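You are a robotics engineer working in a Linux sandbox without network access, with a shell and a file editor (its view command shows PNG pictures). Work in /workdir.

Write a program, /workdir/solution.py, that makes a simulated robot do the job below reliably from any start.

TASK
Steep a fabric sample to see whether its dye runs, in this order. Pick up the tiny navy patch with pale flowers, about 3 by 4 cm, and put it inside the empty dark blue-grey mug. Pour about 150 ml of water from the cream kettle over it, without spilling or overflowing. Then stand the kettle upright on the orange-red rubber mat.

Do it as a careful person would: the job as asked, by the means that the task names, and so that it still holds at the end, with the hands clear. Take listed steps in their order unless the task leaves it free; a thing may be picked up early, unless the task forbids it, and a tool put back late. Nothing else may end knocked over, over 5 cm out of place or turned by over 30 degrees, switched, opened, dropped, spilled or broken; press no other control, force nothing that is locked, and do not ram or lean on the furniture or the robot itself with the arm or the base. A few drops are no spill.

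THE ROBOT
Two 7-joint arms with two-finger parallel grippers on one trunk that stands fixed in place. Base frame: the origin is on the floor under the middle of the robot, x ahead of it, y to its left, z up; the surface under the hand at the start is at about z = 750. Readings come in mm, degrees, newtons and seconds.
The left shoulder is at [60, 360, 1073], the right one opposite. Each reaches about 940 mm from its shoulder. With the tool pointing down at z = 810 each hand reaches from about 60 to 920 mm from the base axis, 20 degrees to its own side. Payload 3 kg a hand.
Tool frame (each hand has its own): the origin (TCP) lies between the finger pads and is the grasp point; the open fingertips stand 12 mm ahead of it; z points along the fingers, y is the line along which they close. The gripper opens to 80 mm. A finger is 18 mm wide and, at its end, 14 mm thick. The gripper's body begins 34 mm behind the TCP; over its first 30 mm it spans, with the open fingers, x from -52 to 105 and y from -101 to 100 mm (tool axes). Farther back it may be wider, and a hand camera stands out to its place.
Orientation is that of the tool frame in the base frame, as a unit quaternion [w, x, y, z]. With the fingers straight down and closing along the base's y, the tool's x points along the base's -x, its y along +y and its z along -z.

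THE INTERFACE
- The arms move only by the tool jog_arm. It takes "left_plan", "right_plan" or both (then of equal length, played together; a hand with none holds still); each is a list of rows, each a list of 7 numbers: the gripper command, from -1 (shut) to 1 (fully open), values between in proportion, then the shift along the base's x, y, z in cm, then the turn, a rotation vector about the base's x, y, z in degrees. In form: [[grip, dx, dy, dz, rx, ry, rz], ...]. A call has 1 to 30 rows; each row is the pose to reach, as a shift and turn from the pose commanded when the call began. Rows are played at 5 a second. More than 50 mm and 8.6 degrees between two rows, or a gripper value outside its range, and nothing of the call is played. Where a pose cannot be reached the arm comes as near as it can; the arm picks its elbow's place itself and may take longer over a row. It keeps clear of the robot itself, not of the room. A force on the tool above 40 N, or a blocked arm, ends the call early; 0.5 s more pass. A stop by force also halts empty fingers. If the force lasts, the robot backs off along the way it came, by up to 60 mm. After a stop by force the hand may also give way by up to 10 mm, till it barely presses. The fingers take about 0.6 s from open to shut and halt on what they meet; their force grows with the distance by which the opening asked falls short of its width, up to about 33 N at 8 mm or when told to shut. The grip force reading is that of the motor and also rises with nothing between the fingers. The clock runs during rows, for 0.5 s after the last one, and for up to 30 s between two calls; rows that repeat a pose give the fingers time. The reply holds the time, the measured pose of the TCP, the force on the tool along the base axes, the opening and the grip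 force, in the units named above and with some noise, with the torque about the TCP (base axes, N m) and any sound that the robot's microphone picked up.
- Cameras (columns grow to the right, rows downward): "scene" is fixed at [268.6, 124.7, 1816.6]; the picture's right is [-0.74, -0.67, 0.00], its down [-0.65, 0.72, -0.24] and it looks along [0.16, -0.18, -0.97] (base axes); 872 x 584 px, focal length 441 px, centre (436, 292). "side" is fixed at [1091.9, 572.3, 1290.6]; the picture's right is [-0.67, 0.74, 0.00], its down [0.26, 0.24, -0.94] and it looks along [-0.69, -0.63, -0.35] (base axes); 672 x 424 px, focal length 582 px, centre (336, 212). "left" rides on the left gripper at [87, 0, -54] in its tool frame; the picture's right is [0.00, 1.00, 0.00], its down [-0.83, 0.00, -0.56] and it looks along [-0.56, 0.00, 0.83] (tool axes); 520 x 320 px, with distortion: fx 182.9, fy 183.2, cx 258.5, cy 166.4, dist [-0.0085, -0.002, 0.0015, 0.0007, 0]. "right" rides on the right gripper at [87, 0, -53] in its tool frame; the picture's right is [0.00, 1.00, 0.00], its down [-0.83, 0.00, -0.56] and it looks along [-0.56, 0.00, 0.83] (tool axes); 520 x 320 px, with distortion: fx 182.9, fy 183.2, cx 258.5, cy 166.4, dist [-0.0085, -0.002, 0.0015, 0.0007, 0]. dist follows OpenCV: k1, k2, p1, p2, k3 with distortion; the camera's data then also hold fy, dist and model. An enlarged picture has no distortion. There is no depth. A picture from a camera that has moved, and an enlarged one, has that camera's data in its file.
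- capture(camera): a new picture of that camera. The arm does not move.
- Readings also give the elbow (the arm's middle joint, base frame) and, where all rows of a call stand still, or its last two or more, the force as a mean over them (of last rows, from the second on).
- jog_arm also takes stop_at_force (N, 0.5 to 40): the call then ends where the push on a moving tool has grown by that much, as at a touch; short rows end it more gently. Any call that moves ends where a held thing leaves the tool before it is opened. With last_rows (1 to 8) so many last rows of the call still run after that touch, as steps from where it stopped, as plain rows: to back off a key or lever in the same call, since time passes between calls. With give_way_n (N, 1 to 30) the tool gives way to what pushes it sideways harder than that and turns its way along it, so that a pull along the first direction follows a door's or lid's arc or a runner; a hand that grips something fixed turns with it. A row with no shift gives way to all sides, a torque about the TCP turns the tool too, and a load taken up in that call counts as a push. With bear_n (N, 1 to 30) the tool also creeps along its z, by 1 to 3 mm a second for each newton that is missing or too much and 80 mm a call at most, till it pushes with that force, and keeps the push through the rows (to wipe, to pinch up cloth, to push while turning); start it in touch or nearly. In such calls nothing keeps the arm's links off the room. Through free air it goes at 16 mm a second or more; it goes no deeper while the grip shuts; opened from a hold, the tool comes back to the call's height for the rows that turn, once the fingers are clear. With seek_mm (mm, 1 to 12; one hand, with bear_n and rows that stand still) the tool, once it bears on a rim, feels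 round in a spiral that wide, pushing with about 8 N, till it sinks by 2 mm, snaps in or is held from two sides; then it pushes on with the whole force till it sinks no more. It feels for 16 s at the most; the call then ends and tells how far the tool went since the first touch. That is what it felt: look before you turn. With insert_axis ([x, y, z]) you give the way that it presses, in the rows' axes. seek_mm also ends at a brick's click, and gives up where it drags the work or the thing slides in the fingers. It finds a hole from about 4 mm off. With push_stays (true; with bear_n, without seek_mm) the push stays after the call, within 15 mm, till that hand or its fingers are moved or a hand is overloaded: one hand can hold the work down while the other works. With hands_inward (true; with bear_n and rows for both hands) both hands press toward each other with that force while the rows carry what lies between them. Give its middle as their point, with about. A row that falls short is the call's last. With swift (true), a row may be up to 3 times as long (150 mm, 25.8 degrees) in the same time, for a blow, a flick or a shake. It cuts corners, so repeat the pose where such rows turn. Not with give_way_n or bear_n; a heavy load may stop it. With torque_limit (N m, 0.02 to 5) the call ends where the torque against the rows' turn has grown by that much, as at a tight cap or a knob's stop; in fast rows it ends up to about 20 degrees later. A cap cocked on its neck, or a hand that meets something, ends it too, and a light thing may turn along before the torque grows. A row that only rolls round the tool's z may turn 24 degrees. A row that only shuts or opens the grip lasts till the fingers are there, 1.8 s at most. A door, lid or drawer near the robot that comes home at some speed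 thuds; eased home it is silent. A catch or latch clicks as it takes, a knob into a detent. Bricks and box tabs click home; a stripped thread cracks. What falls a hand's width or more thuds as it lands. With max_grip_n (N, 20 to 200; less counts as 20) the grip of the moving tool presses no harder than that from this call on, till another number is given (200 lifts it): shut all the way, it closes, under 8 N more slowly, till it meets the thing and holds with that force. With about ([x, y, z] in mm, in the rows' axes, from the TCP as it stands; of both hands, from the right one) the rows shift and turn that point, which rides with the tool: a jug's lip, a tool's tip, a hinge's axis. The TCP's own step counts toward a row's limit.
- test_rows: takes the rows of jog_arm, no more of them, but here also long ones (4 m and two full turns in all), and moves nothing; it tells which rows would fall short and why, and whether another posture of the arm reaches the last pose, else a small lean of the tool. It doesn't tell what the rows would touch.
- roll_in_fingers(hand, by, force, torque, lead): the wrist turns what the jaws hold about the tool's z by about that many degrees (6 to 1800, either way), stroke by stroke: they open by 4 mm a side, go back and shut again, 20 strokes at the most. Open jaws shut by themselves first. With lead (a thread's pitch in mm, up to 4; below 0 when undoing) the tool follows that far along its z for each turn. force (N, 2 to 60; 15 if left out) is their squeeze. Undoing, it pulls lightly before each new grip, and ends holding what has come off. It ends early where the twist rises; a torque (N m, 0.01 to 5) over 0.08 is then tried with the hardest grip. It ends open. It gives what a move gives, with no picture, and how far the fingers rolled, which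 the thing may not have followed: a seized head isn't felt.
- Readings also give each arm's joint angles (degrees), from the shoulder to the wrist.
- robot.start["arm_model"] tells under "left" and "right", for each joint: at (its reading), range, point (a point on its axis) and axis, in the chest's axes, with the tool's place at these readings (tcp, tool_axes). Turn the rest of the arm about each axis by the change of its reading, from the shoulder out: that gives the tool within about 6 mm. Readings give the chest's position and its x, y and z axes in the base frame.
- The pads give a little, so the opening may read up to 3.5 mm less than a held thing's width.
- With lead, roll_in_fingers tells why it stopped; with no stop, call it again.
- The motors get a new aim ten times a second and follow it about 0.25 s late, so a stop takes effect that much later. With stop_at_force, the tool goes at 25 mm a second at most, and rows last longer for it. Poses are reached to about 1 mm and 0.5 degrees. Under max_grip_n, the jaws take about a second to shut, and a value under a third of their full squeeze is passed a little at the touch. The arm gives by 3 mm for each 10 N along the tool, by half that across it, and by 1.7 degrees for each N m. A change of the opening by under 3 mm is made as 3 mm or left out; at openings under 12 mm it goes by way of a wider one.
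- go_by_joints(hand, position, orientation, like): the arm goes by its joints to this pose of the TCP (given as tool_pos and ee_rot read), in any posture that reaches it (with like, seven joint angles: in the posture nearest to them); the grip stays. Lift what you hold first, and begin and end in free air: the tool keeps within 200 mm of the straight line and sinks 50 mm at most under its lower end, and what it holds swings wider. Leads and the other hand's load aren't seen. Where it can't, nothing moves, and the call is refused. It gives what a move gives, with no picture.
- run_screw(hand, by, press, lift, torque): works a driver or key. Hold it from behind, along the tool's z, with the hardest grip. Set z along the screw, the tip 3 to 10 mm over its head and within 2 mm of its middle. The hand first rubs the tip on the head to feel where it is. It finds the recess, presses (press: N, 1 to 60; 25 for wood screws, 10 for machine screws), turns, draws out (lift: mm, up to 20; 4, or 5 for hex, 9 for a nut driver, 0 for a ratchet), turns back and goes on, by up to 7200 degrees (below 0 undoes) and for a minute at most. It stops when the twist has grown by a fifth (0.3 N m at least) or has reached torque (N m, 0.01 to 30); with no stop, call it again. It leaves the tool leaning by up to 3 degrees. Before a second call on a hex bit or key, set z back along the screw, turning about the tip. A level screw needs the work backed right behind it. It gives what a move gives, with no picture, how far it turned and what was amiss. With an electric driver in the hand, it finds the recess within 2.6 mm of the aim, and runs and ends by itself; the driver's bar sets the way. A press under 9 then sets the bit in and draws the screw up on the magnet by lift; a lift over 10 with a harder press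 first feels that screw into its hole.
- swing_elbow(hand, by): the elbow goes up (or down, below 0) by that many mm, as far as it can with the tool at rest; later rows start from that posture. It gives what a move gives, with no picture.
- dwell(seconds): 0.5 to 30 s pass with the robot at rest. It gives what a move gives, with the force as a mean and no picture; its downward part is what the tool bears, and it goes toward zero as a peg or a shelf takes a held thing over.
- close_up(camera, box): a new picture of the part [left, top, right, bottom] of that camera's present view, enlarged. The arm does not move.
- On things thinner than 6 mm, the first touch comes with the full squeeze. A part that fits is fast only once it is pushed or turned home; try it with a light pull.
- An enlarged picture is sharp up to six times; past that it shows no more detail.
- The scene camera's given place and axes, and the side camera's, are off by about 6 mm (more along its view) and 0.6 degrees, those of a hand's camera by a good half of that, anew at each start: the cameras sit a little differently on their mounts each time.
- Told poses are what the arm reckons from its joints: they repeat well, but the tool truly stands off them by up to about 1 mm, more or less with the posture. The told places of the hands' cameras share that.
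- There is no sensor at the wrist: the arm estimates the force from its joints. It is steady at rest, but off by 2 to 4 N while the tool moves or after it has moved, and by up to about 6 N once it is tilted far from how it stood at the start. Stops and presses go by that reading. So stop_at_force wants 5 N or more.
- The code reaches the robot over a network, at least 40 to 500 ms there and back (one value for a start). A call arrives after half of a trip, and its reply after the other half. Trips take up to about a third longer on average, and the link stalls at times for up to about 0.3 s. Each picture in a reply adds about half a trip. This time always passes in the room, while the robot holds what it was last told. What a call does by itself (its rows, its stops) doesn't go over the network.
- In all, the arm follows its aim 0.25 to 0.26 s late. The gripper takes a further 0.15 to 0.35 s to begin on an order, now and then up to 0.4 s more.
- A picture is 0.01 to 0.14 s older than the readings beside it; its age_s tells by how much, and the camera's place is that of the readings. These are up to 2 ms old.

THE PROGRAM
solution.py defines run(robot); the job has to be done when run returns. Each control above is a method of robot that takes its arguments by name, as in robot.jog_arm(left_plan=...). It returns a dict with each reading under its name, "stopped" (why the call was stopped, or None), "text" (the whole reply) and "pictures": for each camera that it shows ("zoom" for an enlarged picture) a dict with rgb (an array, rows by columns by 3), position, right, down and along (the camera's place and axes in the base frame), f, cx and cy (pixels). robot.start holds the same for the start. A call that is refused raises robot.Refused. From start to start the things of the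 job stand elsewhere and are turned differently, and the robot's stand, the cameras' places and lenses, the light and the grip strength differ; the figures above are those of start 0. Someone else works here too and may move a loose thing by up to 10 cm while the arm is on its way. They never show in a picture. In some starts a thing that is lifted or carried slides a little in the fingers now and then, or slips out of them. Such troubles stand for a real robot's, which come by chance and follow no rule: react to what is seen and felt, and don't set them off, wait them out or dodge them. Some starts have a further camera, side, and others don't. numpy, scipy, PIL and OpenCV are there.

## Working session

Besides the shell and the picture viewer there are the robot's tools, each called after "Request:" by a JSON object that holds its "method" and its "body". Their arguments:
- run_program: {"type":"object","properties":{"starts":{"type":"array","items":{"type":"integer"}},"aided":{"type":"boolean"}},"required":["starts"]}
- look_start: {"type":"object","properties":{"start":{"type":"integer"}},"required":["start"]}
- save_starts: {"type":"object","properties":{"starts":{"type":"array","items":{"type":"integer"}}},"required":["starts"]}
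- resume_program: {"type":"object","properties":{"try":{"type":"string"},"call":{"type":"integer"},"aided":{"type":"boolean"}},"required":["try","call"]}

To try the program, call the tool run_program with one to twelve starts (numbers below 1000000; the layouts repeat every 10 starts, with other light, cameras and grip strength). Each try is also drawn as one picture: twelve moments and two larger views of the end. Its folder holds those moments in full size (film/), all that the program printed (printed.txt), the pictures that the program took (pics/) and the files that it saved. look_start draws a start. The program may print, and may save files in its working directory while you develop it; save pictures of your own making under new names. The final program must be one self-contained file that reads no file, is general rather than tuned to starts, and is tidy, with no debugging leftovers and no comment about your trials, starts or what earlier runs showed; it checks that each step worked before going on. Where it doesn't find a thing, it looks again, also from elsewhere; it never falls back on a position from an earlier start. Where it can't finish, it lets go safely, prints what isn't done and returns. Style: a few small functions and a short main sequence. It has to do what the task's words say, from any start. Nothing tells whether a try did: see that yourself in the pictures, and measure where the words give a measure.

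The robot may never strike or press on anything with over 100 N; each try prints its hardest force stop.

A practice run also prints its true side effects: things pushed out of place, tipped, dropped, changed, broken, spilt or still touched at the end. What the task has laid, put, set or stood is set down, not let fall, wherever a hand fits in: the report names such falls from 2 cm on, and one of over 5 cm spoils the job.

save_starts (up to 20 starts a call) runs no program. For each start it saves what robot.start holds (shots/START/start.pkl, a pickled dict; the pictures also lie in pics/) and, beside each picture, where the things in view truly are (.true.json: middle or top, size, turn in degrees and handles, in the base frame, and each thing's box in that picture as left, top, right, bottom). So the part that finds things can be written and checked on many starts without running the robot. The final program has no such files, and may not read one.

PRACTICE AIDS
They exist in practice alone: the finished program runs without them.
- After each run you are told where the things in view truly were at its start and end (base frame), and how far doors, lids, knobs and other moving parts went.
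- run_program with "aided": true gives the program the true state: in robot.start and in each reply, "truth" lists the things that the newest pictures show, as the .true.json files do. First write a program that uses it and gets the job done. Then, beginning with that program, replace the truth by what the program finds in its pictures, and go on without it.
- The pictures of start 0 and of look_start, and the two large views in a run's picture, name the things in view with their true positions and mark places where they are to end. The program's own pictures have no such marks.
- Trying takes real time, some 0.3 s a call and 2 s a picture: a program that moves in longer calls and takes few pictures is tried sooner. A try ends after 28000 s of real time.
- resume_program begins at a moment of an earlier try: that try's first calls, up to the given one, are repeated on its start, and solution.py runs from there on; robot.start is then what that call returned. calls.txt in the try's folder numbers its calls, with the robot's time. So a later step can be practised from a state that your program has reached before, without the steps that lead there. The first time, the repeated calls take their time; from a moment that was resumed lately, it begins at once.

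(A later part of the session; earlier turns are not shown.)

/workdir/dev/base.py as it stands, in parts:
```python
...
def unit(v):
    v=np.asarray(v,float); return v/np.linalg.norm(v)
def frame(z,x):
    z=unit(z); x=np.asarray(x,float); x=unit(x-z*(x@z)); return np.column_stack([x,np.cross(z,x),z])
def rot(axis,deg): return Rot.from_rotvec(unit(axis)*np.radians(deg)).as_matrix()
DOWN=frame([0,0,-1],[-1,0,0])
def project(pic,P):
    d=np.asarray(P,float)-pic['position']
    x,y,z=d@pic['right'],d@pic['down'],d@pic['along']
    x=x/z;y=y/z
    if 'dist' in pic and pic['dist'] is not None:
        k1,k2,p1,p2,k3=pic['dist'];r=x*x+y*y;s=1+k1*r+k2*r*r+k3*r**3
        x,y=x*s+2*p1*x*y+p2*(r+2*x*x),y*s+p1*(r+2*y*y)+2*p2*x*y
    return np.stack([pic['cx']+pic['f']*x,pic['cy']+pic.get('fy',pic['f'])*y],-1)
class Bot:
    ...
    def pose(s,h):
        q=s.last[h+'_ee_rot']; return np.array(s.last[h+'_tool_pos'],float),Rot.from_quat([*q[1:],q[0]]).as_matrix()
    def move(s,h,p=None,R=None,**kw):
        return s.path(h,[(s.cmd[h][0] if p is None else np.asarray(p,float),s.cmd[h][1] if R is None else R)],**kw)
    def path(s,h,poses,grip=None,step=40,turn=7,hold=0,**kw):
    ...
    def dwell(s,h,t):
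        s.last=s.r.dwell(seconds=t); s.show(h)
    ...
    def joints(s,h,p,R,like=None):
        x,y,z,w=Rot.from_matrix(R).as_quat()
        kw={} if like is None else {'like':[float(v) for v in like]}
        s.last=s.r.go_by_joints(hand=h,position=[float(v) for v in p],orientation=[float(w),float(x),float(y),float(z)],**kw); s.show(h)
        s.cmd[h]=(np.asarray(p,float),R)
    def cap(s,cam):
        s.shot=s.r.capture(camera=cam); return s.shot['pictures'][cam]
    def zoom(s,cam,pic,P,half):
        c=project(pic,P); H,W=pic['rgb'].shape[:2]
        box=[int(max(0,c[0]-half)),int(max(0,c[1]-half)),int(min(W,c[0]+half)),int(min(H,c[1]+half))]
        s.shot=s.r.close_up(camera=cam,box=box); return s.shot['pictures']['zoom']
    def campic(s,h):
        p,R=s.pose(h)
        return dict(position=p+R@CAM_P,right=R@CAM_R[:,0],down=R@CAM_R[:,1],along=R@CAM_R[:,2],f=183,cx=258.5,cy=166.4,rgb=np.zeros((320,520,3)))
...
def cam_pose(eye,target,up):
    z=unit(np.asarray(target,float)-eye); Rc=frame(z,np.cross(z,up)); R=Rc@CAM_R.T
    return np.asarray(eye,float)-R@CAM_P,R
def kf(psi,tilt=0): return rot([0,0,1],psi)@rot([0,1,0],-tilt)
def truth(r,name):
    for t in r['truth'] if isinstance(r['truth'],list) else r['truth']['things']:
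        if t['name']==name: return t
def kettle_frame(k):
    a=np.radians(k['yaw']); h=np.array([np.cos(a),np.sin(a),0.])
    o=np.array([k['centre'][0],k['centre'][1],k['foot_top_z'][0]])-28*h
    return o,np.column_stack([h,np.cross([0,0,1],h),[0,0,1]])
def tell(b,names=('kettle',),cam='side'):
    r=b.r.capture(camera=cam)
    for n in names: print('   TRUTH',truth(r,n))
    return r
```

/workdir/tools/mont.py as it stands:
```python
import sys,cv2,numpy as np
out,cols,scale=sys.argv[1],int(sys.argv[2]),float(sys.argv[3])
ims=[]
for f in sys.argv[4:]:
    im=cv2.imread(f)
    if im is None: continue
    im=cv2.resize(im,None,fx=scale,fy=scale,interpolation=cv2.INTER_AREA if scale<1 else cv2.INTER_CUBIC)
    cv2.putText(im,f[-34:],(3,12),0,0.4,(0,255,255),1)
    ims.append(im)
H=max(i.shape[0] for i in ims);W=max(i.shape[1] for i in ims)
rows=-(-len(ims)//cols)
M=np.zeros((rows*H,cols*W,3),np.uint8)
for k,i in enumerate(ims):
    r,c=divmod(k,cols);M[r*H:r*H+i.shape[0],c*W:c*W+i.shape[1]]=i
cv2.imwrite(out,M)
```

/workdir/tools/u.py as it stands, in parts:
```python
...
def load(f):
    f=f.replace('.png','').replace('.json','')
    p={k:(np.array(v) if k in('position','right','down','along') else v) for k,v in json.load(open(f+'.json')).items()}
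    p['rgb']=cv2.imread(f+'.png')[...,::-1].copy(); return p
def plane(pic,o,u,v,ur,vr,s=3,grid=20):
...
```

View /workdir/view/a.png

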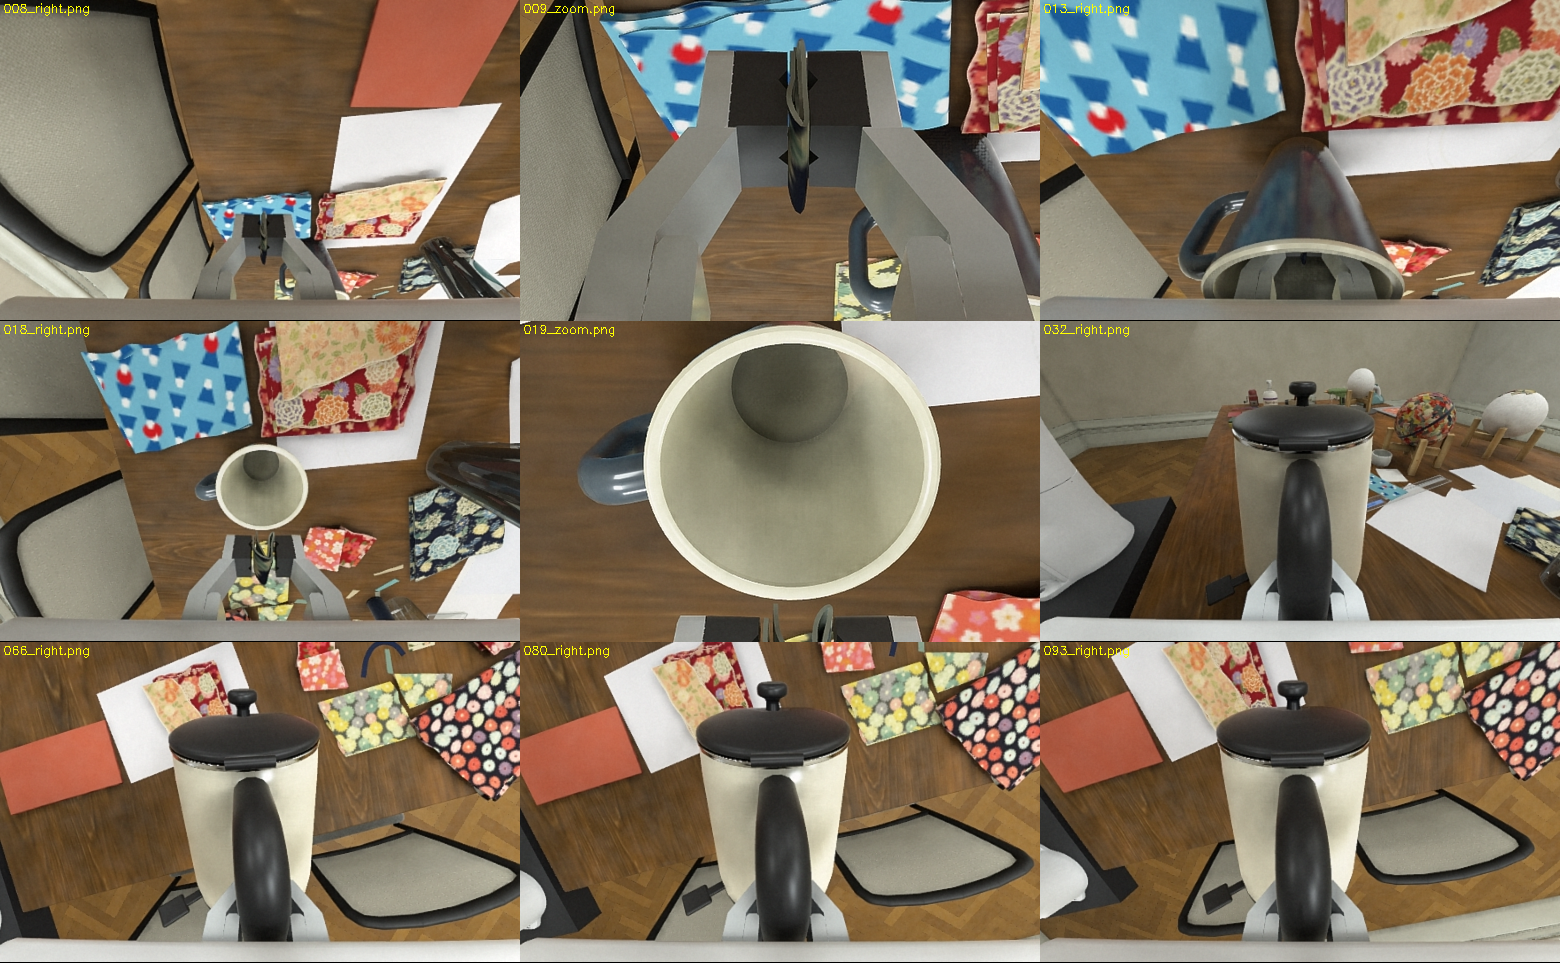

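```bash
cd /workdir; cat > dev/e4.py <<'E'
def run(robot):
    b=Bot(robot); S=robot.start
    k=truth(S,'kettle'); o,K=kettle_frame(k); psi=k['yaw']
    m=truth(S,'grey mug'); a=np.radians(m['yaw']); mug=np.array(m['centre'])-17*np.array([np.cos(a),np.sin(a),0]); mug[2]=852
    pa=np.array(truth(S,'navy floral patch')['centre'])
    h='right'
    b.move('left',[450,480,1200])
    R=rot([0,0,1],-90)@DOWN
    b.move(h,pa+[0,0,30],R,grip=-0.1)
    b.move(h,[pa[0],pa[1],757],step=4,stop_at_force=5)
    b.move(h,grip=-1,hold=5)
    b.move(h,pa+[0,0,160],step=25)
    p=b.cap(h); print(truth(b.shot,'navy floral patch')); b.zoom(h,p,b.pose(h)[0],50)
    b.move(h,mug+[0,0,50])
    b.move(h,mug+[0,0,-28],step=15)
    for z,w in [(-28,12),(-18,18),(-12,24),(-8,30)]:
        b.move(h,mug+[0,0,z])
        b.move(h,grip=w/40-1,hold=5)
        p=b.cap(h); print(w,truth(b.shot,'navy floral patch')); 
    b.move(h,mug+[0,0,60],step=15)
    b.move(h,mug+[-20,0,100],DOWN)
    p=b.cap(h); print(truth(b.shot,'navy floral patch')); b.zoom(h,p,mug,50)
    G=frame([-1,0,0],[0,0,1]); g=np.array([102,0,146.])
    b.move(h,[560,-150,1100],DOWN,grip=1)
    b.joints(h,o+K@(g+[90,0,80]),K@G,like=[-18,57,63,126,113,39,-6])
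    b.move(h,o+K@(g+[70,0,0]))
    b.move(h,o+K@g,step=15,stop_at_force=10)
    b.move(h,grip=-1,hold=5)
    b.dwell(h,1)
    b.move(h,o+K@(g+[0,0,30]),step=5)
    b.dwell(h,2); tell(b); b.cap(h)
    g=np.array([100,0,149.]); tip=np.array([-82,0,196.])
    def hand(sp,psi,tilt):
        K=kf(psi,tilt); return sp+K@(g-tip),K@G
    b.move(h,o+K@(g+[0,0,150]),step=20)
    P=-110; back=kf(P)[:,0]
    HZ=lambda t: np.interp(t,[0,15,30,45,55,62],[235,215,120,68,42,30])
    b.move(h,*hand(mug+back*60+[0,0,240],P,0),step=20,turn=4)
    b.move('left',*cam_pose(mug+[-130,110,220],mug+[0,0,-20],[0,0,1]))
    for t in [15,30,45,55,60,64,68,71,74,77,80,83,86]:
        b.move(h,*hand(mug+back*20+[0,0,HZ(t)],P,t),step=10,turn=1.5)
        b.dwell(h,1.5)
        if t>=55:
            b.zoom('left',b.campic('left'),mug,45)
            print(t,truth(b.shot,'kettle'))
    b.path(h,[hand(mug+back*20+[0,0,HZ(t)],P,t) for t in [62,55,45,30,15,0]],step=15,turn=3)
    tell(b)
    b.zoom('left',b.campic('left'),mug,45)
    b.move('left',[450,480,1200],DOWN)
    mat=np.array(truth(S,'iron rest')['top']); K=kf(-60)
    b.move(h,mat+K@(g+[0,0,140]),K@G,step=25,turn=4)
    b.move(h,mat+K@(g+[0,0,15]),step=20)
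    b.move(h,mat+K@(g+[0,0,-6]),step=3)
    b.move(h,grip=1,hold=5)
    b.move(h,mat+K@(g+[80,0,-6]),step=20)
E
cat dev/base.py dev/e4.py > solution.py
```

```text
(no output)
```

Request:
{"method": "run_program", "body": {"starts": [1], "aided": true}}

```text
start 1: the program ran to its end; ended at 149 s after 85 calls; force stops 0; side effects: none; picture: runs/006_start1/film.png
truly, at the start (base frame, mm): navy floral patch middle [520.0, -280.0, 753.0], its own corners [[530.0, -299.0, 752.0], [510.0, -298.0, 751.0], [507.0, -283.0, 754.0], [527.0, -298.0, 753.0]], 63% lying open; grey mug middle [787.0, -193.0, 801.0], turned -80.0 degrees; kettle middle [420.0, 192.0, 848.0], turned -105.0 degrees; iron rest top [370.0, -110.0, 756.0], turned -90.0 degrees; kettle lid middle [428.0, 219.0, 949.0], turned to -0.0 degrees (shut 0.0, open 82.0); glue brush middle [764.0, 92.0, 828.0], turned -148.0 degrees; black pen middle [756.0, 84.0, 821.0], turned -146.0 degrees; thick grey marker middle [772.0, 99.0, 818.0], turned -146.0 degrees; white fabric pen middle [783.0, 114.0, 818.0], turned -146.0 degrees; glue brush middle [794.0, 69.0, 828.0], turned -146.0 degrees; pen cup middle [783.0, 86.0, 820.0], turned -160.0 degrees; grey marker middle [788.0, 91.0, 819.0], turned -146.0 degrees; black pen middle [767.0, 65.0, 814.0], turned -146.0 degrees; white fineliner middle [794.0, 109.0, 813.0], turned -147.0 degrees; grey brush pen middle [789.0, 60.0, 816.0], turned -146.0 degrees; black pen middle [809.0, 94.0, 815.0], turned -146.0 degrees
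truly, at the end (base frame, mm): navy floral patch middle [779.0, -173.0, 763.0], its own corners [[797.0, -182.0, 765.0], [794.0, -183.0, 757.0], [781.0, -176.0, 757.0], [787.0, -190.0, 766.0]], 46% lying open; grey mug middle [787.0, -193.0, 801.0], turned -80.0 degrees; kettle middle [386.0, -136.0, 854.0], turned -60.0 degrees; iron rest top [370.0, -110.0, 756.0], turned -90.0 degrees; kettle lid middle [373.0, -111.0, 954.0], turned to -0.0 degrees (shut 0.0, open 82.0); kettle switch middle [314.0, -204.0, 778.0], turned to 0.0 degrees (shut 0.0, open 14.0); silicone iron rest middle [370.0, -110.0, 753.0], turned -90.0 degrees; blue mountain fabric middle [697.0, -277.0, 755.0], its own corners [[766.0, -351.0, 751.0], [661.0, -379.0, 751.0], [630.0, -204.0, 760.0], [768.0, -344.0, 760.0]], 28% lying open; orange floral fabric middle [644.0, -85.0, 765.0], its own corners [[707.0, -150.0, 761.0], [629.0, -163.0, 763.0], [605.0, -77.0, 764.0], [706.0, -150.0, 763.0]], 58% lying open; sheet of paper middle [644.0, -70.0, 750.0], its own corners [[778.0, 40.0, 750.0], [490.0, 12.0, 750.0], [509.0, -180.0, 750.0], [797.0, -151.0, 750.0]], 100% lying open; red floral fabric middle [682.0, -90.0, 761.0], its own corners [[743.0, -160.0, 763.0], [648.0, -179.0, 759.0], [617.0, -15.0, 766.0], [743.0, -156.0, 765.0]], 56% lying open; crimson fabric middle [684.0, -86.0, 755.0], its own corners [[612.0, 1.0, 751.0], [637.0, -176.0, 751.0], [641.0, -183.0, 758.0], [616.0, -5.0, 759.0]], 30% lying open
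truly, parts that move: kettle lid turns from 0 (shut) to 82 (open) degrees: -0 at the start, -0 to -0 on the way, -0 at the end; kettle switch turns from 0 (shut) to 14 (open) degrees: 0 at the start, 0 to 0 on the way, 0 at the end
0, 196.0], 'yaw': -112.0, 'tilt': 70, 'foot_top_z': [828.0, 1102.0], 'handles': [[734.0, -313.0, 1058.0]]}
112.5 r [750.2, -268.6, 1053.1] F [-0.5, -0.1, -13.2] T [0.43, -0.36, -0.07] w 0.0 25.7 q [-17, 27, 27, 89, -3, 62, 119]
114.6 r [750.3, -268.6, 1053.2] F [-0.5, -0.3, -13.3] T [0.46, -0.37, -0.08] w 0.0 25.5 q [-17, 27, 27, 89, -3, 62, 119]
80 {'name': 'kettle', 'centre': [742.0, -294.0, 970.0], 'size': [219.0, 156.0, 196.0], 'yaw': -112.0, 'tilt': 73, 'foot_top_z': [836.0, 1104.0], 'handles': [[737.0, -305.0, 1064.0]]}
115.8 r [753.4, -259.9, 1057.1] F [0.2, 0.3, -15.4] T [0.48, -0.33, -0.04] w 0.0 25.5 q [-7, 27, 18, 85, -2, 66, 119]
118.0 r [753.5, -259.9, 1057.4] F [-1.0, 0.3, -14.4] T [0.42, -0.4, 0.0] w 0.0 25.8 q [-7, 27, 18, 85, -2, 65, 119]
83 {'name': 'kettle', 'centre': [744.0, -289.0, 975.0], 'size': [219.0, 156.0, 196.0], 'yaw': -113.0, 'tilt': 76, 'foot_top_z': [845.0, 1106.0], 'handles': [[740.0, -296.0, 1070.0]]}
119.2 r [757.1, -251.7, 1060.4] F [-0.5, 0.4, -13.1] T [0.53, -0.4, -0.1] w 0.0 25.8 q [2, 28, 8, 82, 0, 69, 119]
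121.3 r [756.9, -251.4, 1060.5] F [-1.5, 0.6, -12.1] T [0.54, -0.45, -0.09] w 0.0 26.5 q [2, 28, 8, 82, 0, 69, 119]
86 {'name': 'kettle', 'centre': [746.0, -284.0, 980.0], 'size': [219.0, 156.0, 196.0], 'yaw': -113.0, 'tilt': 79, 'foot_top_z': [853.0, 1107.0], 'handles': [[744.0, -287.0, 1075.0]]}
127.0 r [712.7, -371.3, 1059.6] F [-3.1, 0.7, -12.7] T [-0.67, -0.06, -0.43] w 0.0 25.3 q [-35, 22, 21, 106, 71, 71, 56]
129.6 r [715.1, -365.7, 1040.0] F [-0.9, 1.2, -12.8] T [-0.92, 0.03, -0.1] w 0.0 24.8 q [-39, 30, 24, 106, 83, 80, 46]
   TRUTH {'name': 'kettle', 'centre': [740.0, -299.0, 989.0], 'size': [219.0, 156.0, 196.0], 'yaw': -110.0, 'tilt': 0, 'foot_top_z': [890.0, 1087.0], 'handles': [[707.0, -387.0, 1004.0]]}
135.1 l [449.3, 480.6, 1199.4] F [-0.4, -0.2, -1.5] T [0.13, -0.13, -0.1] w 79.9 0.2 q [16, -31, -26, 127, -13, 82, -5]
138.7 r [419.7, -196.2, 1044.9] F [-1.3, 1.9, -12.5] T [-0.91, -0.66, 0.02] w 0.0 25.7 q [-35, 9, 31, 135, 58, 107, 33]
140.7 r [420.0, -196.6, 920.2] F [-1.5, 0.6, -12.9] T [-0.8, -0.54, -0.07] w 0.0 25.4 q [-32, 28, 29, 132, 51, 93, 25]
142.9 r [421.5, -197.6, 904.2] F [3.7, -3.9, 7.1] T [-0.95, -0.5, -0.12] w 0.0 24.8 q [-32, 32, 28, 131, 50, 92, 25]
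147.3 r [422.0, -198.3, 903.7] F [-1.4, 2.7, -0.7] T [-0.04, -0.23, 0.0] w 79.9 0.1 q [-32, 31, 28, 131, 50, 92, 25]
148.8 r [460.3, -266.0, 899.2] F [-2.1, 1.4, -0.3] T [-0.1, -0.2, -0.11] w 79.9 0.0 q [-34, 36, 23, 121, 44, 99, 27]
```

```bash
cd /workdir; grep -E "^(12|18|24|30|55|60|64|68|71|74|77) |^\{" runs/006_start1/printed.txt | cut -c1-170; sed -n 2,5p runs/006_start1/printed.txt | cut -c1-130;  awk '$1>75 && $1<112 && $2=="r"' runs/006_start1/printed.txt | cut -c1-150; cd runs/006_start1/pics; python3 ../../../tools/mont.py /workdir/view/a.png 4 0.9 $(ls *_zoom.png|head -n 14|sed -n '1,2p;4,13p')
```

```text
{'name': 'navy floral patch', 'centre': [519.0, -280.0, 908.0], 'corners': [[516.0, -296.0, 901.0], [522.0, -298.0, 908.0], [522.0, -265.0, 910.0], [517.0, -262.0, 904.0]
12 {'name': 'navy floral patch', 'centre': [783.0, -175.0, 816.0], 'corners': [[778.0, -193.0, 819.0], [791.0, -191.0, 808.0], [791.0, -160.0, 817.0], [776.0, -157.0, 812
18 {'name': 'navy floral patch', 'centre': [780.0, -173.0, 764.0], 'corners': [[781.0, -193.0, 763.0], [798.0, -182.0, 765.0], [778.0, -157.0, 769.0], [766.0, -161.0, 768
24 {'name': 'navy floral patch', 'centre': [780.0, -173.0, 764.0], 'corners': [[781.0, -193.0, 763.0], [798.0, -182.0, 765.0], [778.0, -157.0, 769.0], [766.0, -161.0, 768
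30 {'name': 'navy floral patch', 'centre': [780.0, -173.0, 764.0], 'corners': [[781.0, -193.0, 763.0], [798.0, -182.0, 765.0], [778.0, -157.0, 769.0], [766.0, -161.0, 768
{'name': 'navy floral patch', 'centre': [780.0, -173.0, 764.0], 'corners': [[781.0, -193.0, 763.0], [798.0, -182.0, 765.0], [778.0, -157.0, 769.0], [766.0, -161.0, 768.0]
55 {'name': 'kettle', 'centre': [731.0, -322.0, 926.0], 'size': [219.0, 156.0, 196.0], 'yaw': -111.0, 'tilt': 51, 'foot_top_z': [779.0, 1073.0], 'handles': [[715.0, -366.
60 {'name': 'kettle', 'centre': [733.0, -318.0, 933.0], 'size': [219.0, 156.0, 196.0], 'yaw': -111.0, 'tilt': 55, 'foot_top_z': [786.0, 1079.0], 'handles': [[718.0, -356.
64 {'name': 'kettle', 'centre': [735.0, -313.0, 938.0], 'size': [219.0, 156.0, 196.0], 'yaw': -111.0, 'tilt': 58, 'foot_top_z': [793.0, 1084.0], 'handles': [[721.0, -348.
68 {'name': 'kettle', 'centre': [736.0, -309.0, 947.0], 'size': [219.0, 156.0, 196.0], 'yaw': -111.0, 'tilt': 62, 'foot_top_z': [803.0, 1090.0], 'handles': [[725.0, -338.
71 {'name': 'kettle', 'centre': [737.0, -305.0, 953.0], 'size': [219.0, 156.0, 196.0], 'yaw': -111.0, 'tilt': 65, 'foot_top_z': [812.0, 1094.0], 'handles': [[728.0, -330.
74 {'name': 'kettle', 'centre': [739.0, -301.0, 959.0], 'size': [219.0, 156.0, 196.0], 'yaw': -111.0, 'tilt': 67, 'foot_top_z': [820.0, 1099.0], 'handles': [[731.0, -322.
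77 {'name': 'kettle', 'centre': [740.0, -297.0, 965.0], 'size': [219.0, 156.0, 196.0], 'yaw': -112.0, 'tilt': 70, 'foot_top_z': [828.0, 1102.0], 'handles': [[734.0, -313.
6.2 r [520.4, -280.2, 783.0] F [-0.8, 0.3, -0.8] T [-0.04, -0.14, -0.04] w 35.9 0.0 q [8, 22, 1, 142, -2, 16, 101]
8.3 r [520.3, -280.3, 762.6] F [-1.0, -0.5, 0.5] T [0.07, -0.27, 0.01] w 35.9 0.0 q [8, 25, 1, 141, -2, 14, 101] stopped in row 7 
   SHORT [ 0.3 -0.3  5.6]
10.5 r [520.3, -280.3, 762.6] F [-1.1, -0.2, 0.6] T [0.03, -0.28, 0.02] w 3.0 32.3 q [8, 25, 1, 141, -2, 14, 101]
75.9 r [712.9, -371.8, 1069.0] F [-0.3, 0.3, -13.2] T [-0.96, -0.03, 0.01] w 0.0 25.2 q [-73, 42, 69, 109, 47, 52, 66]
78.5 r [715.0, -365.2, 1023.5] F [-0.8, -0.3, -13.1] T [-0.5, -0.19, 0.05] w 0.0 25.7 q [-65, 37, 62, 110, 38, 47, 72]
80.7 r [715.5, -364.9, 1022.7] F [-0.9, 0.1, -15.1] T [-0.48, -0.16, -0.1] w 0.0 25.1 q [-65, 37, 62, 109, 38, 47, 72]
83.4 r [721.8, -347.3, 1016.3] F [-0.8, 0.7, -12.6] T [-0.36, -0.12, -0.07] w 0.0 25.1 q [-55, 30, 54, 108, 28, 45, 84]
85.5 r [721.8, -347.4, 1016.3] F [-0.7, 0.7, -13.2] T [-0.36, -0.11, -0.09] w 0.0 25.2 q [-55, 30, 54, 108, 28, 45, 84]
87.5 r [728.7, -328.8, 1013.5] F [-0.4, -0.3, -8.0] T [-0.04, -0.25, -0.03] w 0.0 24.6 q [-46, 28, 48, 106, 18, 45, 94]
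89.6 r [728.5, -328.1, 1013.5] F [-0.6, -0.3, -6.9] T [-0.04, -0.34, -0.15] w 0.0 25.5 q [-46, 28, 48, 106, 18, 45, 94]
91.2 r [732.1, -318.4, 1020.3] F [-0.9, 0.5, -15.2] T [0.13, -0.34, -0.1] w 0.0 24.8 q [-41, 27, 45, 104, 14, 47, 100]
93.3 r [732.2, -318.3, 1020.3] F [-0.9, -0.1, -15.8] T [0.18, -0.36, -0.1] w 0.0 24.6 q [-41, 27, 45, 104, 14, 47, 100]
94.8 r [735.5, -309.9, 1025.3] F [-1.3, -0.3, -13.9] T [0.2, -0.38, -0.21] w 0.0 25.1 q [-38, 26, 42, 102, 9, 49, 105]
96.9 r [735.4, -309.8, 1025.4] F [-1.1, -0.1, -14.1] T [0.2, -0.38, -0.13] w 0.0 25.4 q [-38, 26, 42, 102, 9, 49, 105]
98.3 r [739.4, -300.4, 1033.6] F [-0.4, 2.1, -16.1] T [0.07, -0.49, -0.11] w 0.0 25.6 q [-34, 26, 40, 99, 5, 52, 109]
100.5 r [738.9, -299.8, 1033.6] F [-0.8, 0.4, -15.2] T [0.25, -0.23, -0.05] w 0.0 25.0 q [-34, 26, 40, 99, 5, 52, 109]
101.7 r [741.9, -292.6, 1038.8] F [-0.6, 1.4, -15.6] T [0.27, -0.42, -0.19] w 0.0 25.1 q [-31, 26, 39, 97, 1, 54, 113]
103.8 r [741.8, -292.3, 1039.2] F [-1.6, 1.1, -15.2] T [0.27, -0.58, -0.2] w 0.0 25.6 q [-31, 26, 39, 97, 2, 54, 113]
105.0 r [744.3, -284.5, 1044.4] F [-1.1, -0.3, -15.7] T [0.45, -0.41, -0.19] w 0.0 25.6 q [-28, 27, 37, 94, -2, 57, 116]
107.1 r [744.7, -284.4, 1044.7] F [-1.1, -0.3, -14.9] T [0.4, -0.37, -0.16] w 0.0 25.5 q [-28, 27, 37, 94, -2, 57, 116]
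108.4 r [747.9, -275.7, 1049.7] F [-0.4, -0.5, -14.6] T [0.56, -0.49, -0.18] w 0.0 26.1 q [-25, 28, 36, 91, -5, 60, 119]
110.5 r [747.4, -276.2, 1049.6] F [-0.3, -0.2, -13.6] T [0.53, -0.41, -0.12] w 0.0 25.2 q [-25, 28, 36, 91, -5, 60, 119]
```

View /workdir/view/a.png

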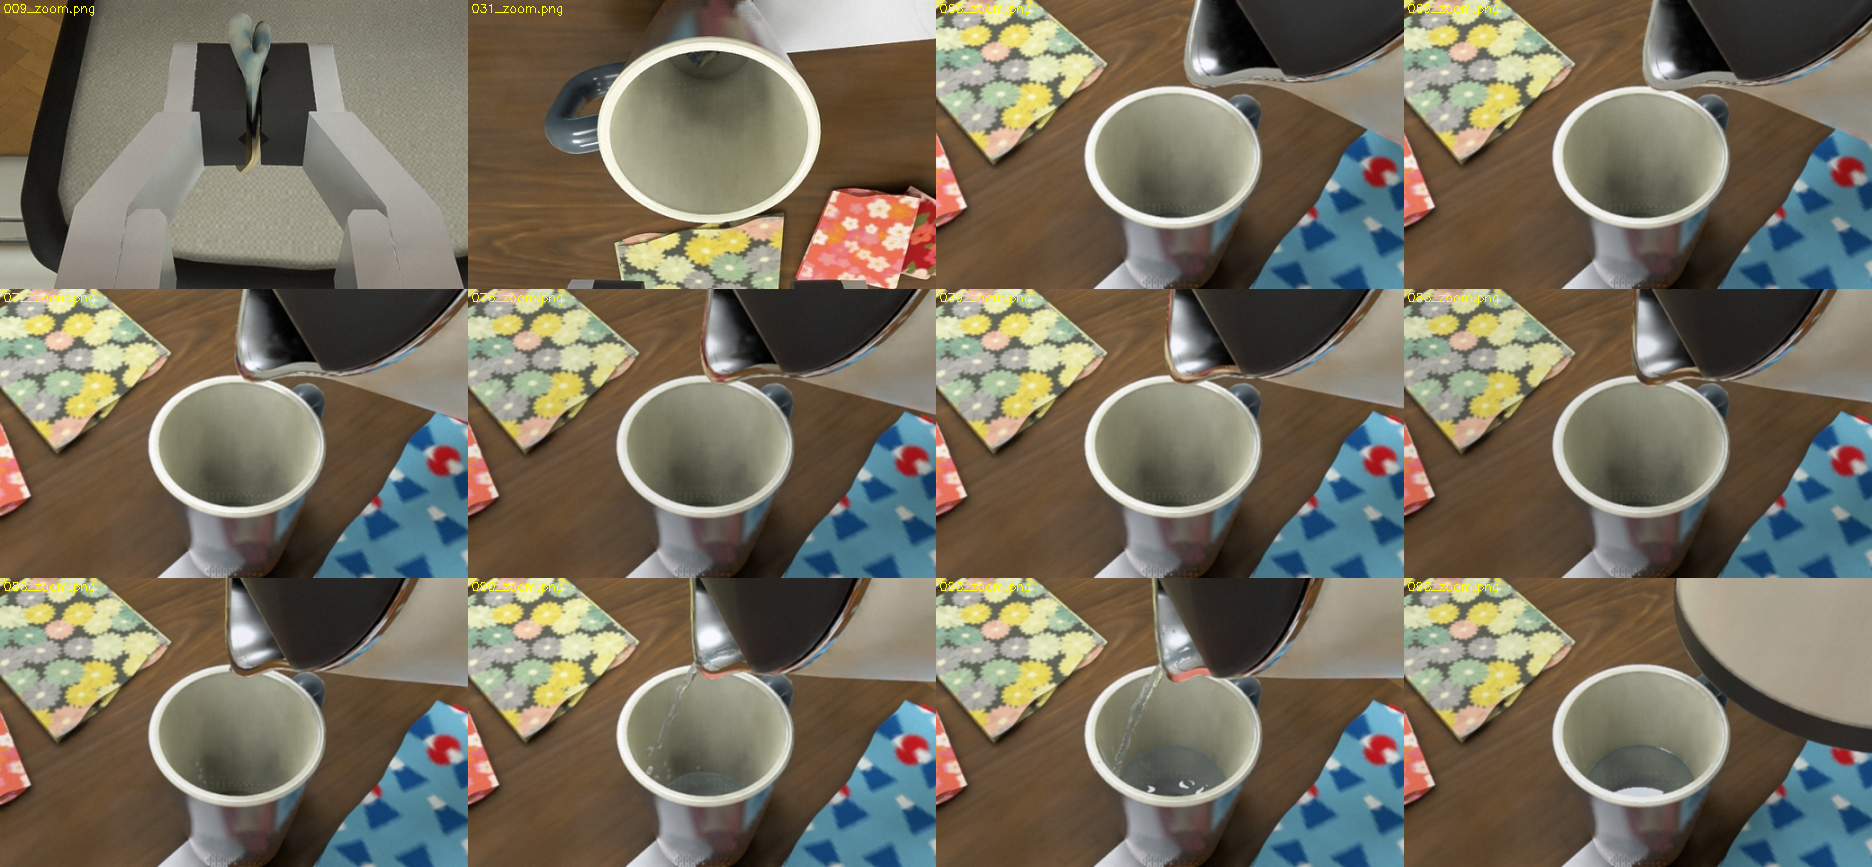

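```bash
cd /workdir; cat >> tools/u.py <<'E'
def ray(pic,uv):
    d=pic['along']+pic['right']*(uv[0]-pic['cx'])/pic['f']+pic['down']*(uv[1]-pic['cy'])/pic.get('fy',pic['f']); return unit(d)
def tri(*pu):
    A=np.zeros((3,3));b=np.zeros(3)
    for p,uv in pu:
        d=ray(p,uv);M=np.eye(3)-np.outer(d,d);A+=M;b+=M@p['position']
    return np.linalg.solve(A,b)
E
cat > /tmp/a.py <<'E'
import sys; sys.path.insert(0,'tools')
from u import *
a=load('shots/0/pics/000_side');b=load('shots/0/pics/000_scene')
print(tri((a,(60,228)),(b,(465,100))),tri((a,(190,211)),(b,(560,172))),tri((a,(125,212)),(b,(515,125))))
print('pole',tri((a,(507,232)),(b,(612,491))))
ims=[plane(load(f'shots/{s}/pics/000_scene'),[0,0,750],[0,-1,0],[1,0,0],(-800,600),(-200,1300),s=.6,grid=100) for s in (8,4)]
cv2.imwrite('view/a.png',np.hstack(ims))
E
python3 /tmp/a.py; grep -c . runs/006_start1/printed.txt; grep -v -E "^\S+ [rl] \[|^\S+ \{|^\{|TRUTH|SHORT" runs/006_start1/printed.txt | head; grep -i -E "sound|hear|trickl|pour" runs/006_start1/printed.txt | head -5
```

```text
[ 698.48981485 -453.08291193  887.32406264] [ 409.3547199  -483.95758161  835.77281272] [ 561.82595179 -483.5314215   876.14997766]
pole [-156.41495106    3.75981044  748.70993023]
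82
```

View /workdir/view/a.png

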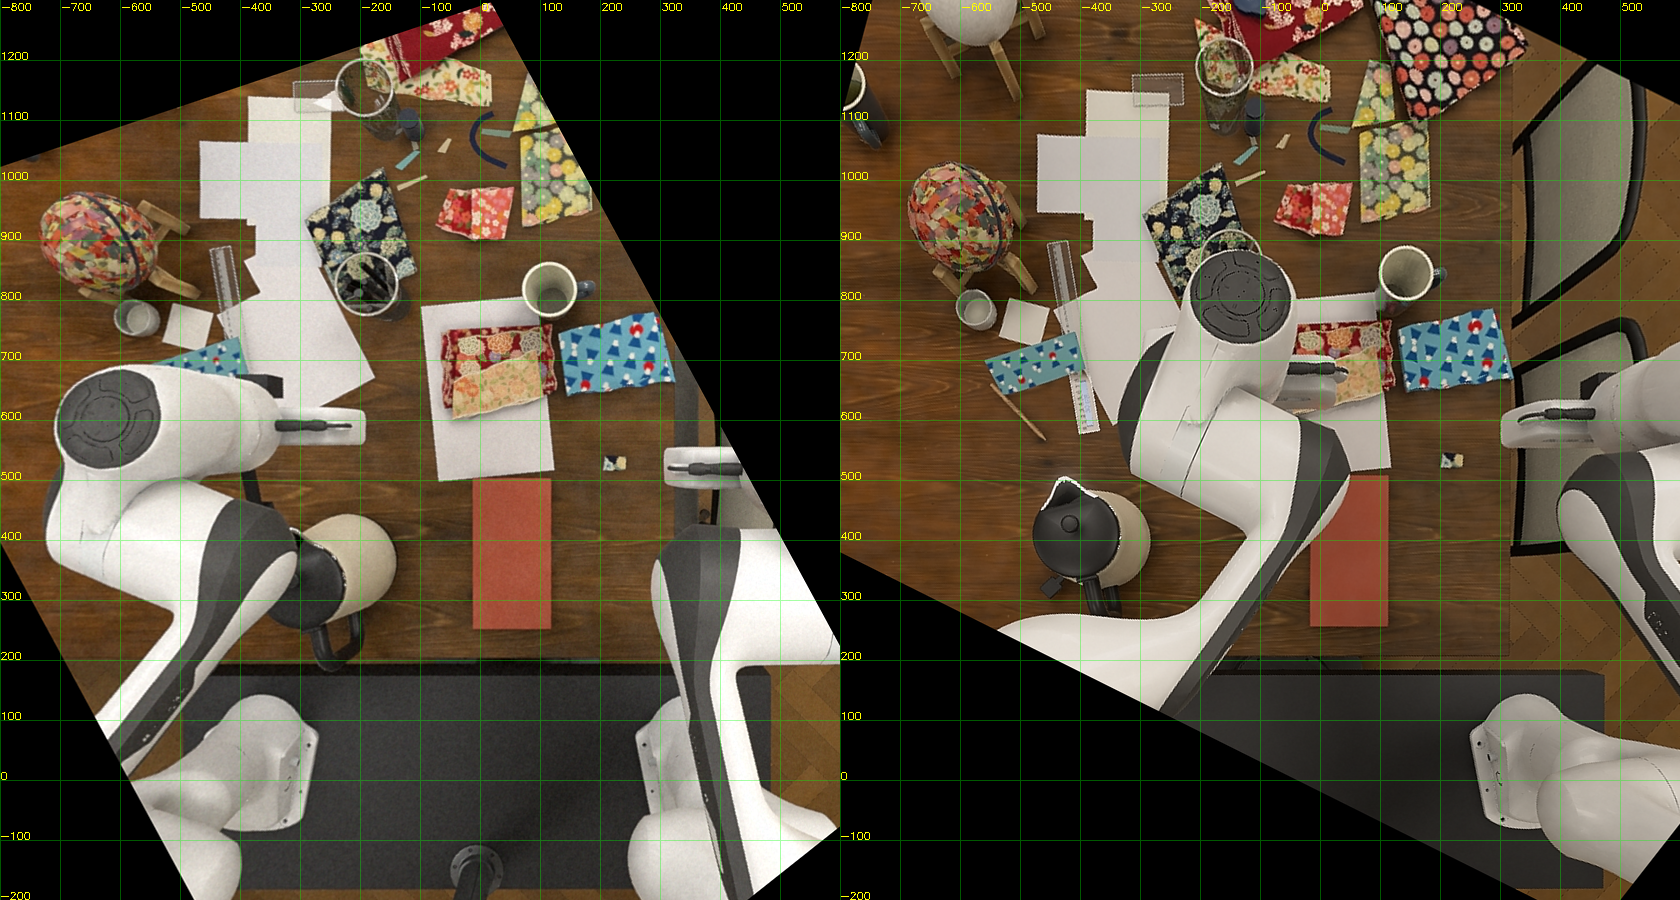

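```bash
cd /workdir; cat > /tmp/a.py <<'E'
import sys; sys.path.insert(0,'tools')
from u import *
from scipy.optimize import minimize
from scipy.ndimage import map_coordinates as mc, gaussian_filter as gf
def circ(c,r,z,a): return np.stack([c[0]+r*np.cos(a),c[1]+r*np.sin(a),np.full_like(a,z)],-1)
def samp(g,p,P):
    uv=project(p,P); return mc(g,[uv[...,1],uv[...,0]],order=1,mode='nearest')
def fit(p,x0,z,a,sign,d=.5,free=None):
    g=gf(np.log(p['rgb'].astype(float).mean(2)+5),1)
    f=lambda x:-sign*np.mean(np.tanh(4*(samp(g,p,circ(x,x[2]+d,z,a))-samp(g,p,circ(x,x[2]-d,z,a)))))
    best=min((minimize(f,np.array(x0)+o,method='Nelder-Mead',options=dict(initial_simplex=np.array(x0)+o+np.vstack([np.zeros(3),np.eye(3)]))) for o in [np.array([i,j,0]) for i in(-3,0,3) for j in(-3,0,3)]),key=lambda r:r.fun)
    return best.x,best.fun
ims=[]
A=np.linspace(0,2*np.pi,120)
for f,c in [('runs/002_start0/pics/010_zoom',(784,-126)),('runs/005_start1/pics/019_zoom',(784,-176))]:
    p=load(f)
    o,s=fit(p,[*c,40],852,A,-1); i,s2=fit(p,[*o[:2],35.5],852,A,1)
    print(f,p['position'],'outer',o,s,'inner',i,s2)
    im=cv2.resize(p['rgb'][...,::-1],None,fx=1.6,fy=1.6,interpolation=cv2.INTER_CUBIC)
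    for z in (754,756,759,762):
        b,s3=fit(p,[*i[:2],25],z,A if '002' in f else np.linspace(-1.9,1.9,80),1); print('  floor',z,b,s3)
    for cc,r,z in[(o,o[2],852),(i,i[2],852),(b,b[2],762)]:
        for uv in project(p,circ(cc,r,z,A[::3])): cv2.circle(im,tuple(int(v) for v in (uv+.5)*1.6-.5),1,(0,0,255),-1)
    ims.append(im)
cv2.imwrite('view/a.png',np.hstack(ims))
E
python3 /tmp/a.py
```

```text
runs/002_start0/pics/010_zoom [ 742.5 -142.9 1030.8] outer [ 786.03533929 -126.3378419    40.84627058] -0.8845501661815441 inner [ 785.69965169 -125.87620525   36.33060655] -0.7396092837705912
  floor 754 [ 786.53213804 -124.98063315   25.08082629] -0.6767633574537429
  floor 756 [ 786.21446776 -125.11445699   24.8985678 ] -0.6790773000415935
  floor 759 [ 785.74054349 -125.30966327   24.62827483] -0.6825564969923692
  floor 762 [ 785.2626222  -125.50350451   24.35708092] -0.6860523878929373
runs/005_start1/pics/019_zoom [ 722.9 -176.9  991.6] outer [ 781.88532039 -174.22251274   38.02423082] -0.9155458619062247 inner [ 781.72905428 -173.990013     33.95247746] -0.8337714015233462
  floor 754 [ 783.81846374 -173.32578096   24.13762681] -0.622539062743771
  floor 756 [ 783.30650873 -173.35823202   23.9363037 ] -0.624373022128722
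  floor 759 [ 782.52697107 -173.40334689   23.63748017] -0.6271335494375097
  floor 762 [ 781.76443494 -173.44597677   23.3296009 ] -0.6298574273832416
```

View /workdir/view/a.png

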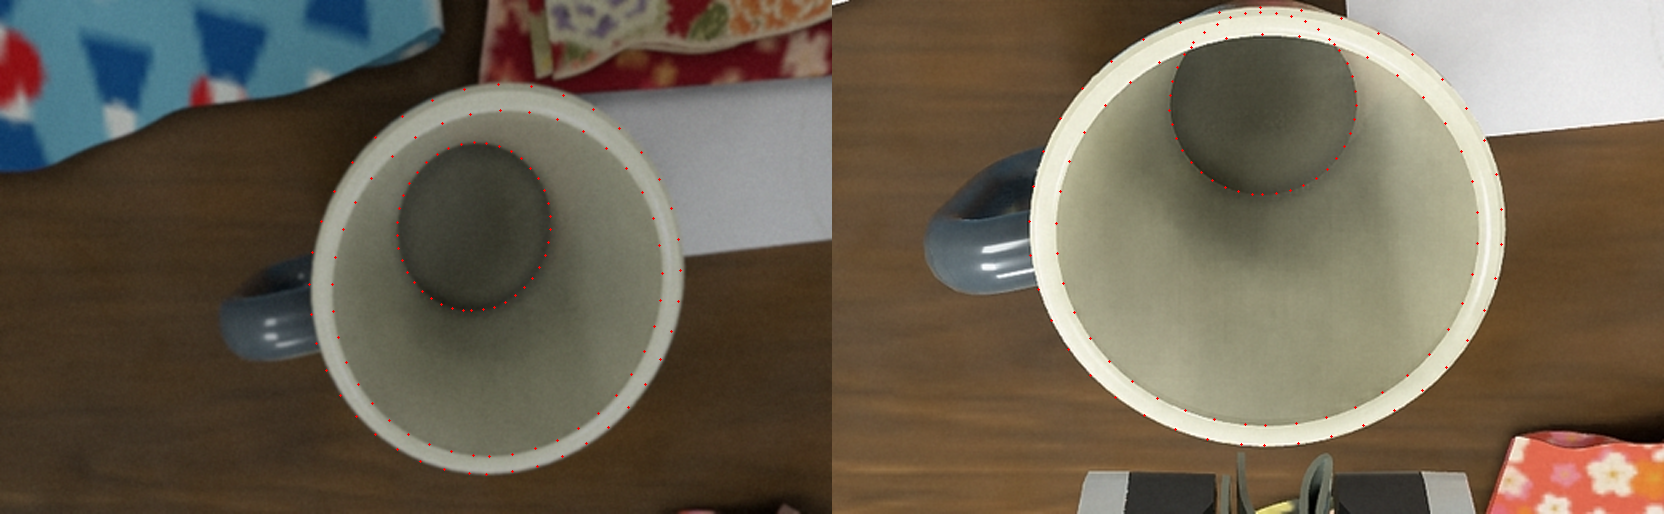

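```bash
cd /workdir; cat > dev/e5.py <<'E'
def test(b,h,poses):
    p0,R0=b.cmd[h]
    rows=[[1.,*((p-p0)/10),*Rot.from_matrix(R@R0.T).as_rotvec(degrees=True)] for p,R in poses]
    r=b.r.test_rows(**{h+'_plan':[[float(v) for v in x] for x in rows]})
    print('TEST',{k:v for k,v in r.items() if k not in('truth',)})
def run(robot):
    b=Bot(robot); S=robot.start
    k=truth(S,'kettle'); o,K=kettle_frame(k); psi=k['yaw']
    def pinch(a,up=0): return o+kf(a)@[84,0,184+up],kf(a)@frame([0,0,-1],[1,0,0])
    b.move('left',[380,560,1200])
    b.move('right',[480,0,1150])
    test(b,'right',[pinch(psi,150),pinch(psi)]+[pinch(a) for a in np.linspace(psi,280,8)])
    test(b,'right',[pinch(a,150) for a in np.linspace(180,430,8)])
    test(b,'right',[pinch(180,150)])
    h='left'
    b.move('right',[500,-250,1150])
    b.move(h,*pinch(psi,120),grip=0.5)
    b.move(h,*pinch(psi),step=20)
    b.move(h,grip=-1,hold=4)
    b.path(h,[pinch(a,1) for a in np.linspace(psi,psi-60,13)],turn=5)
    tell(b)
    b.path(h,[pinch(a,5) for a in np.linspace(psi-60,psi-120,13)],turn=5)
    tell(b)
    b.move(h,*pinch(psi-120,0))
    b.move(h,grip=0.5,hold=4)
    b.move(h,*pinch(psi-120,100))
    tell(b)
E
cat dev/base.py dev/e5.py > solution.py
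```

```text
(no output)
```

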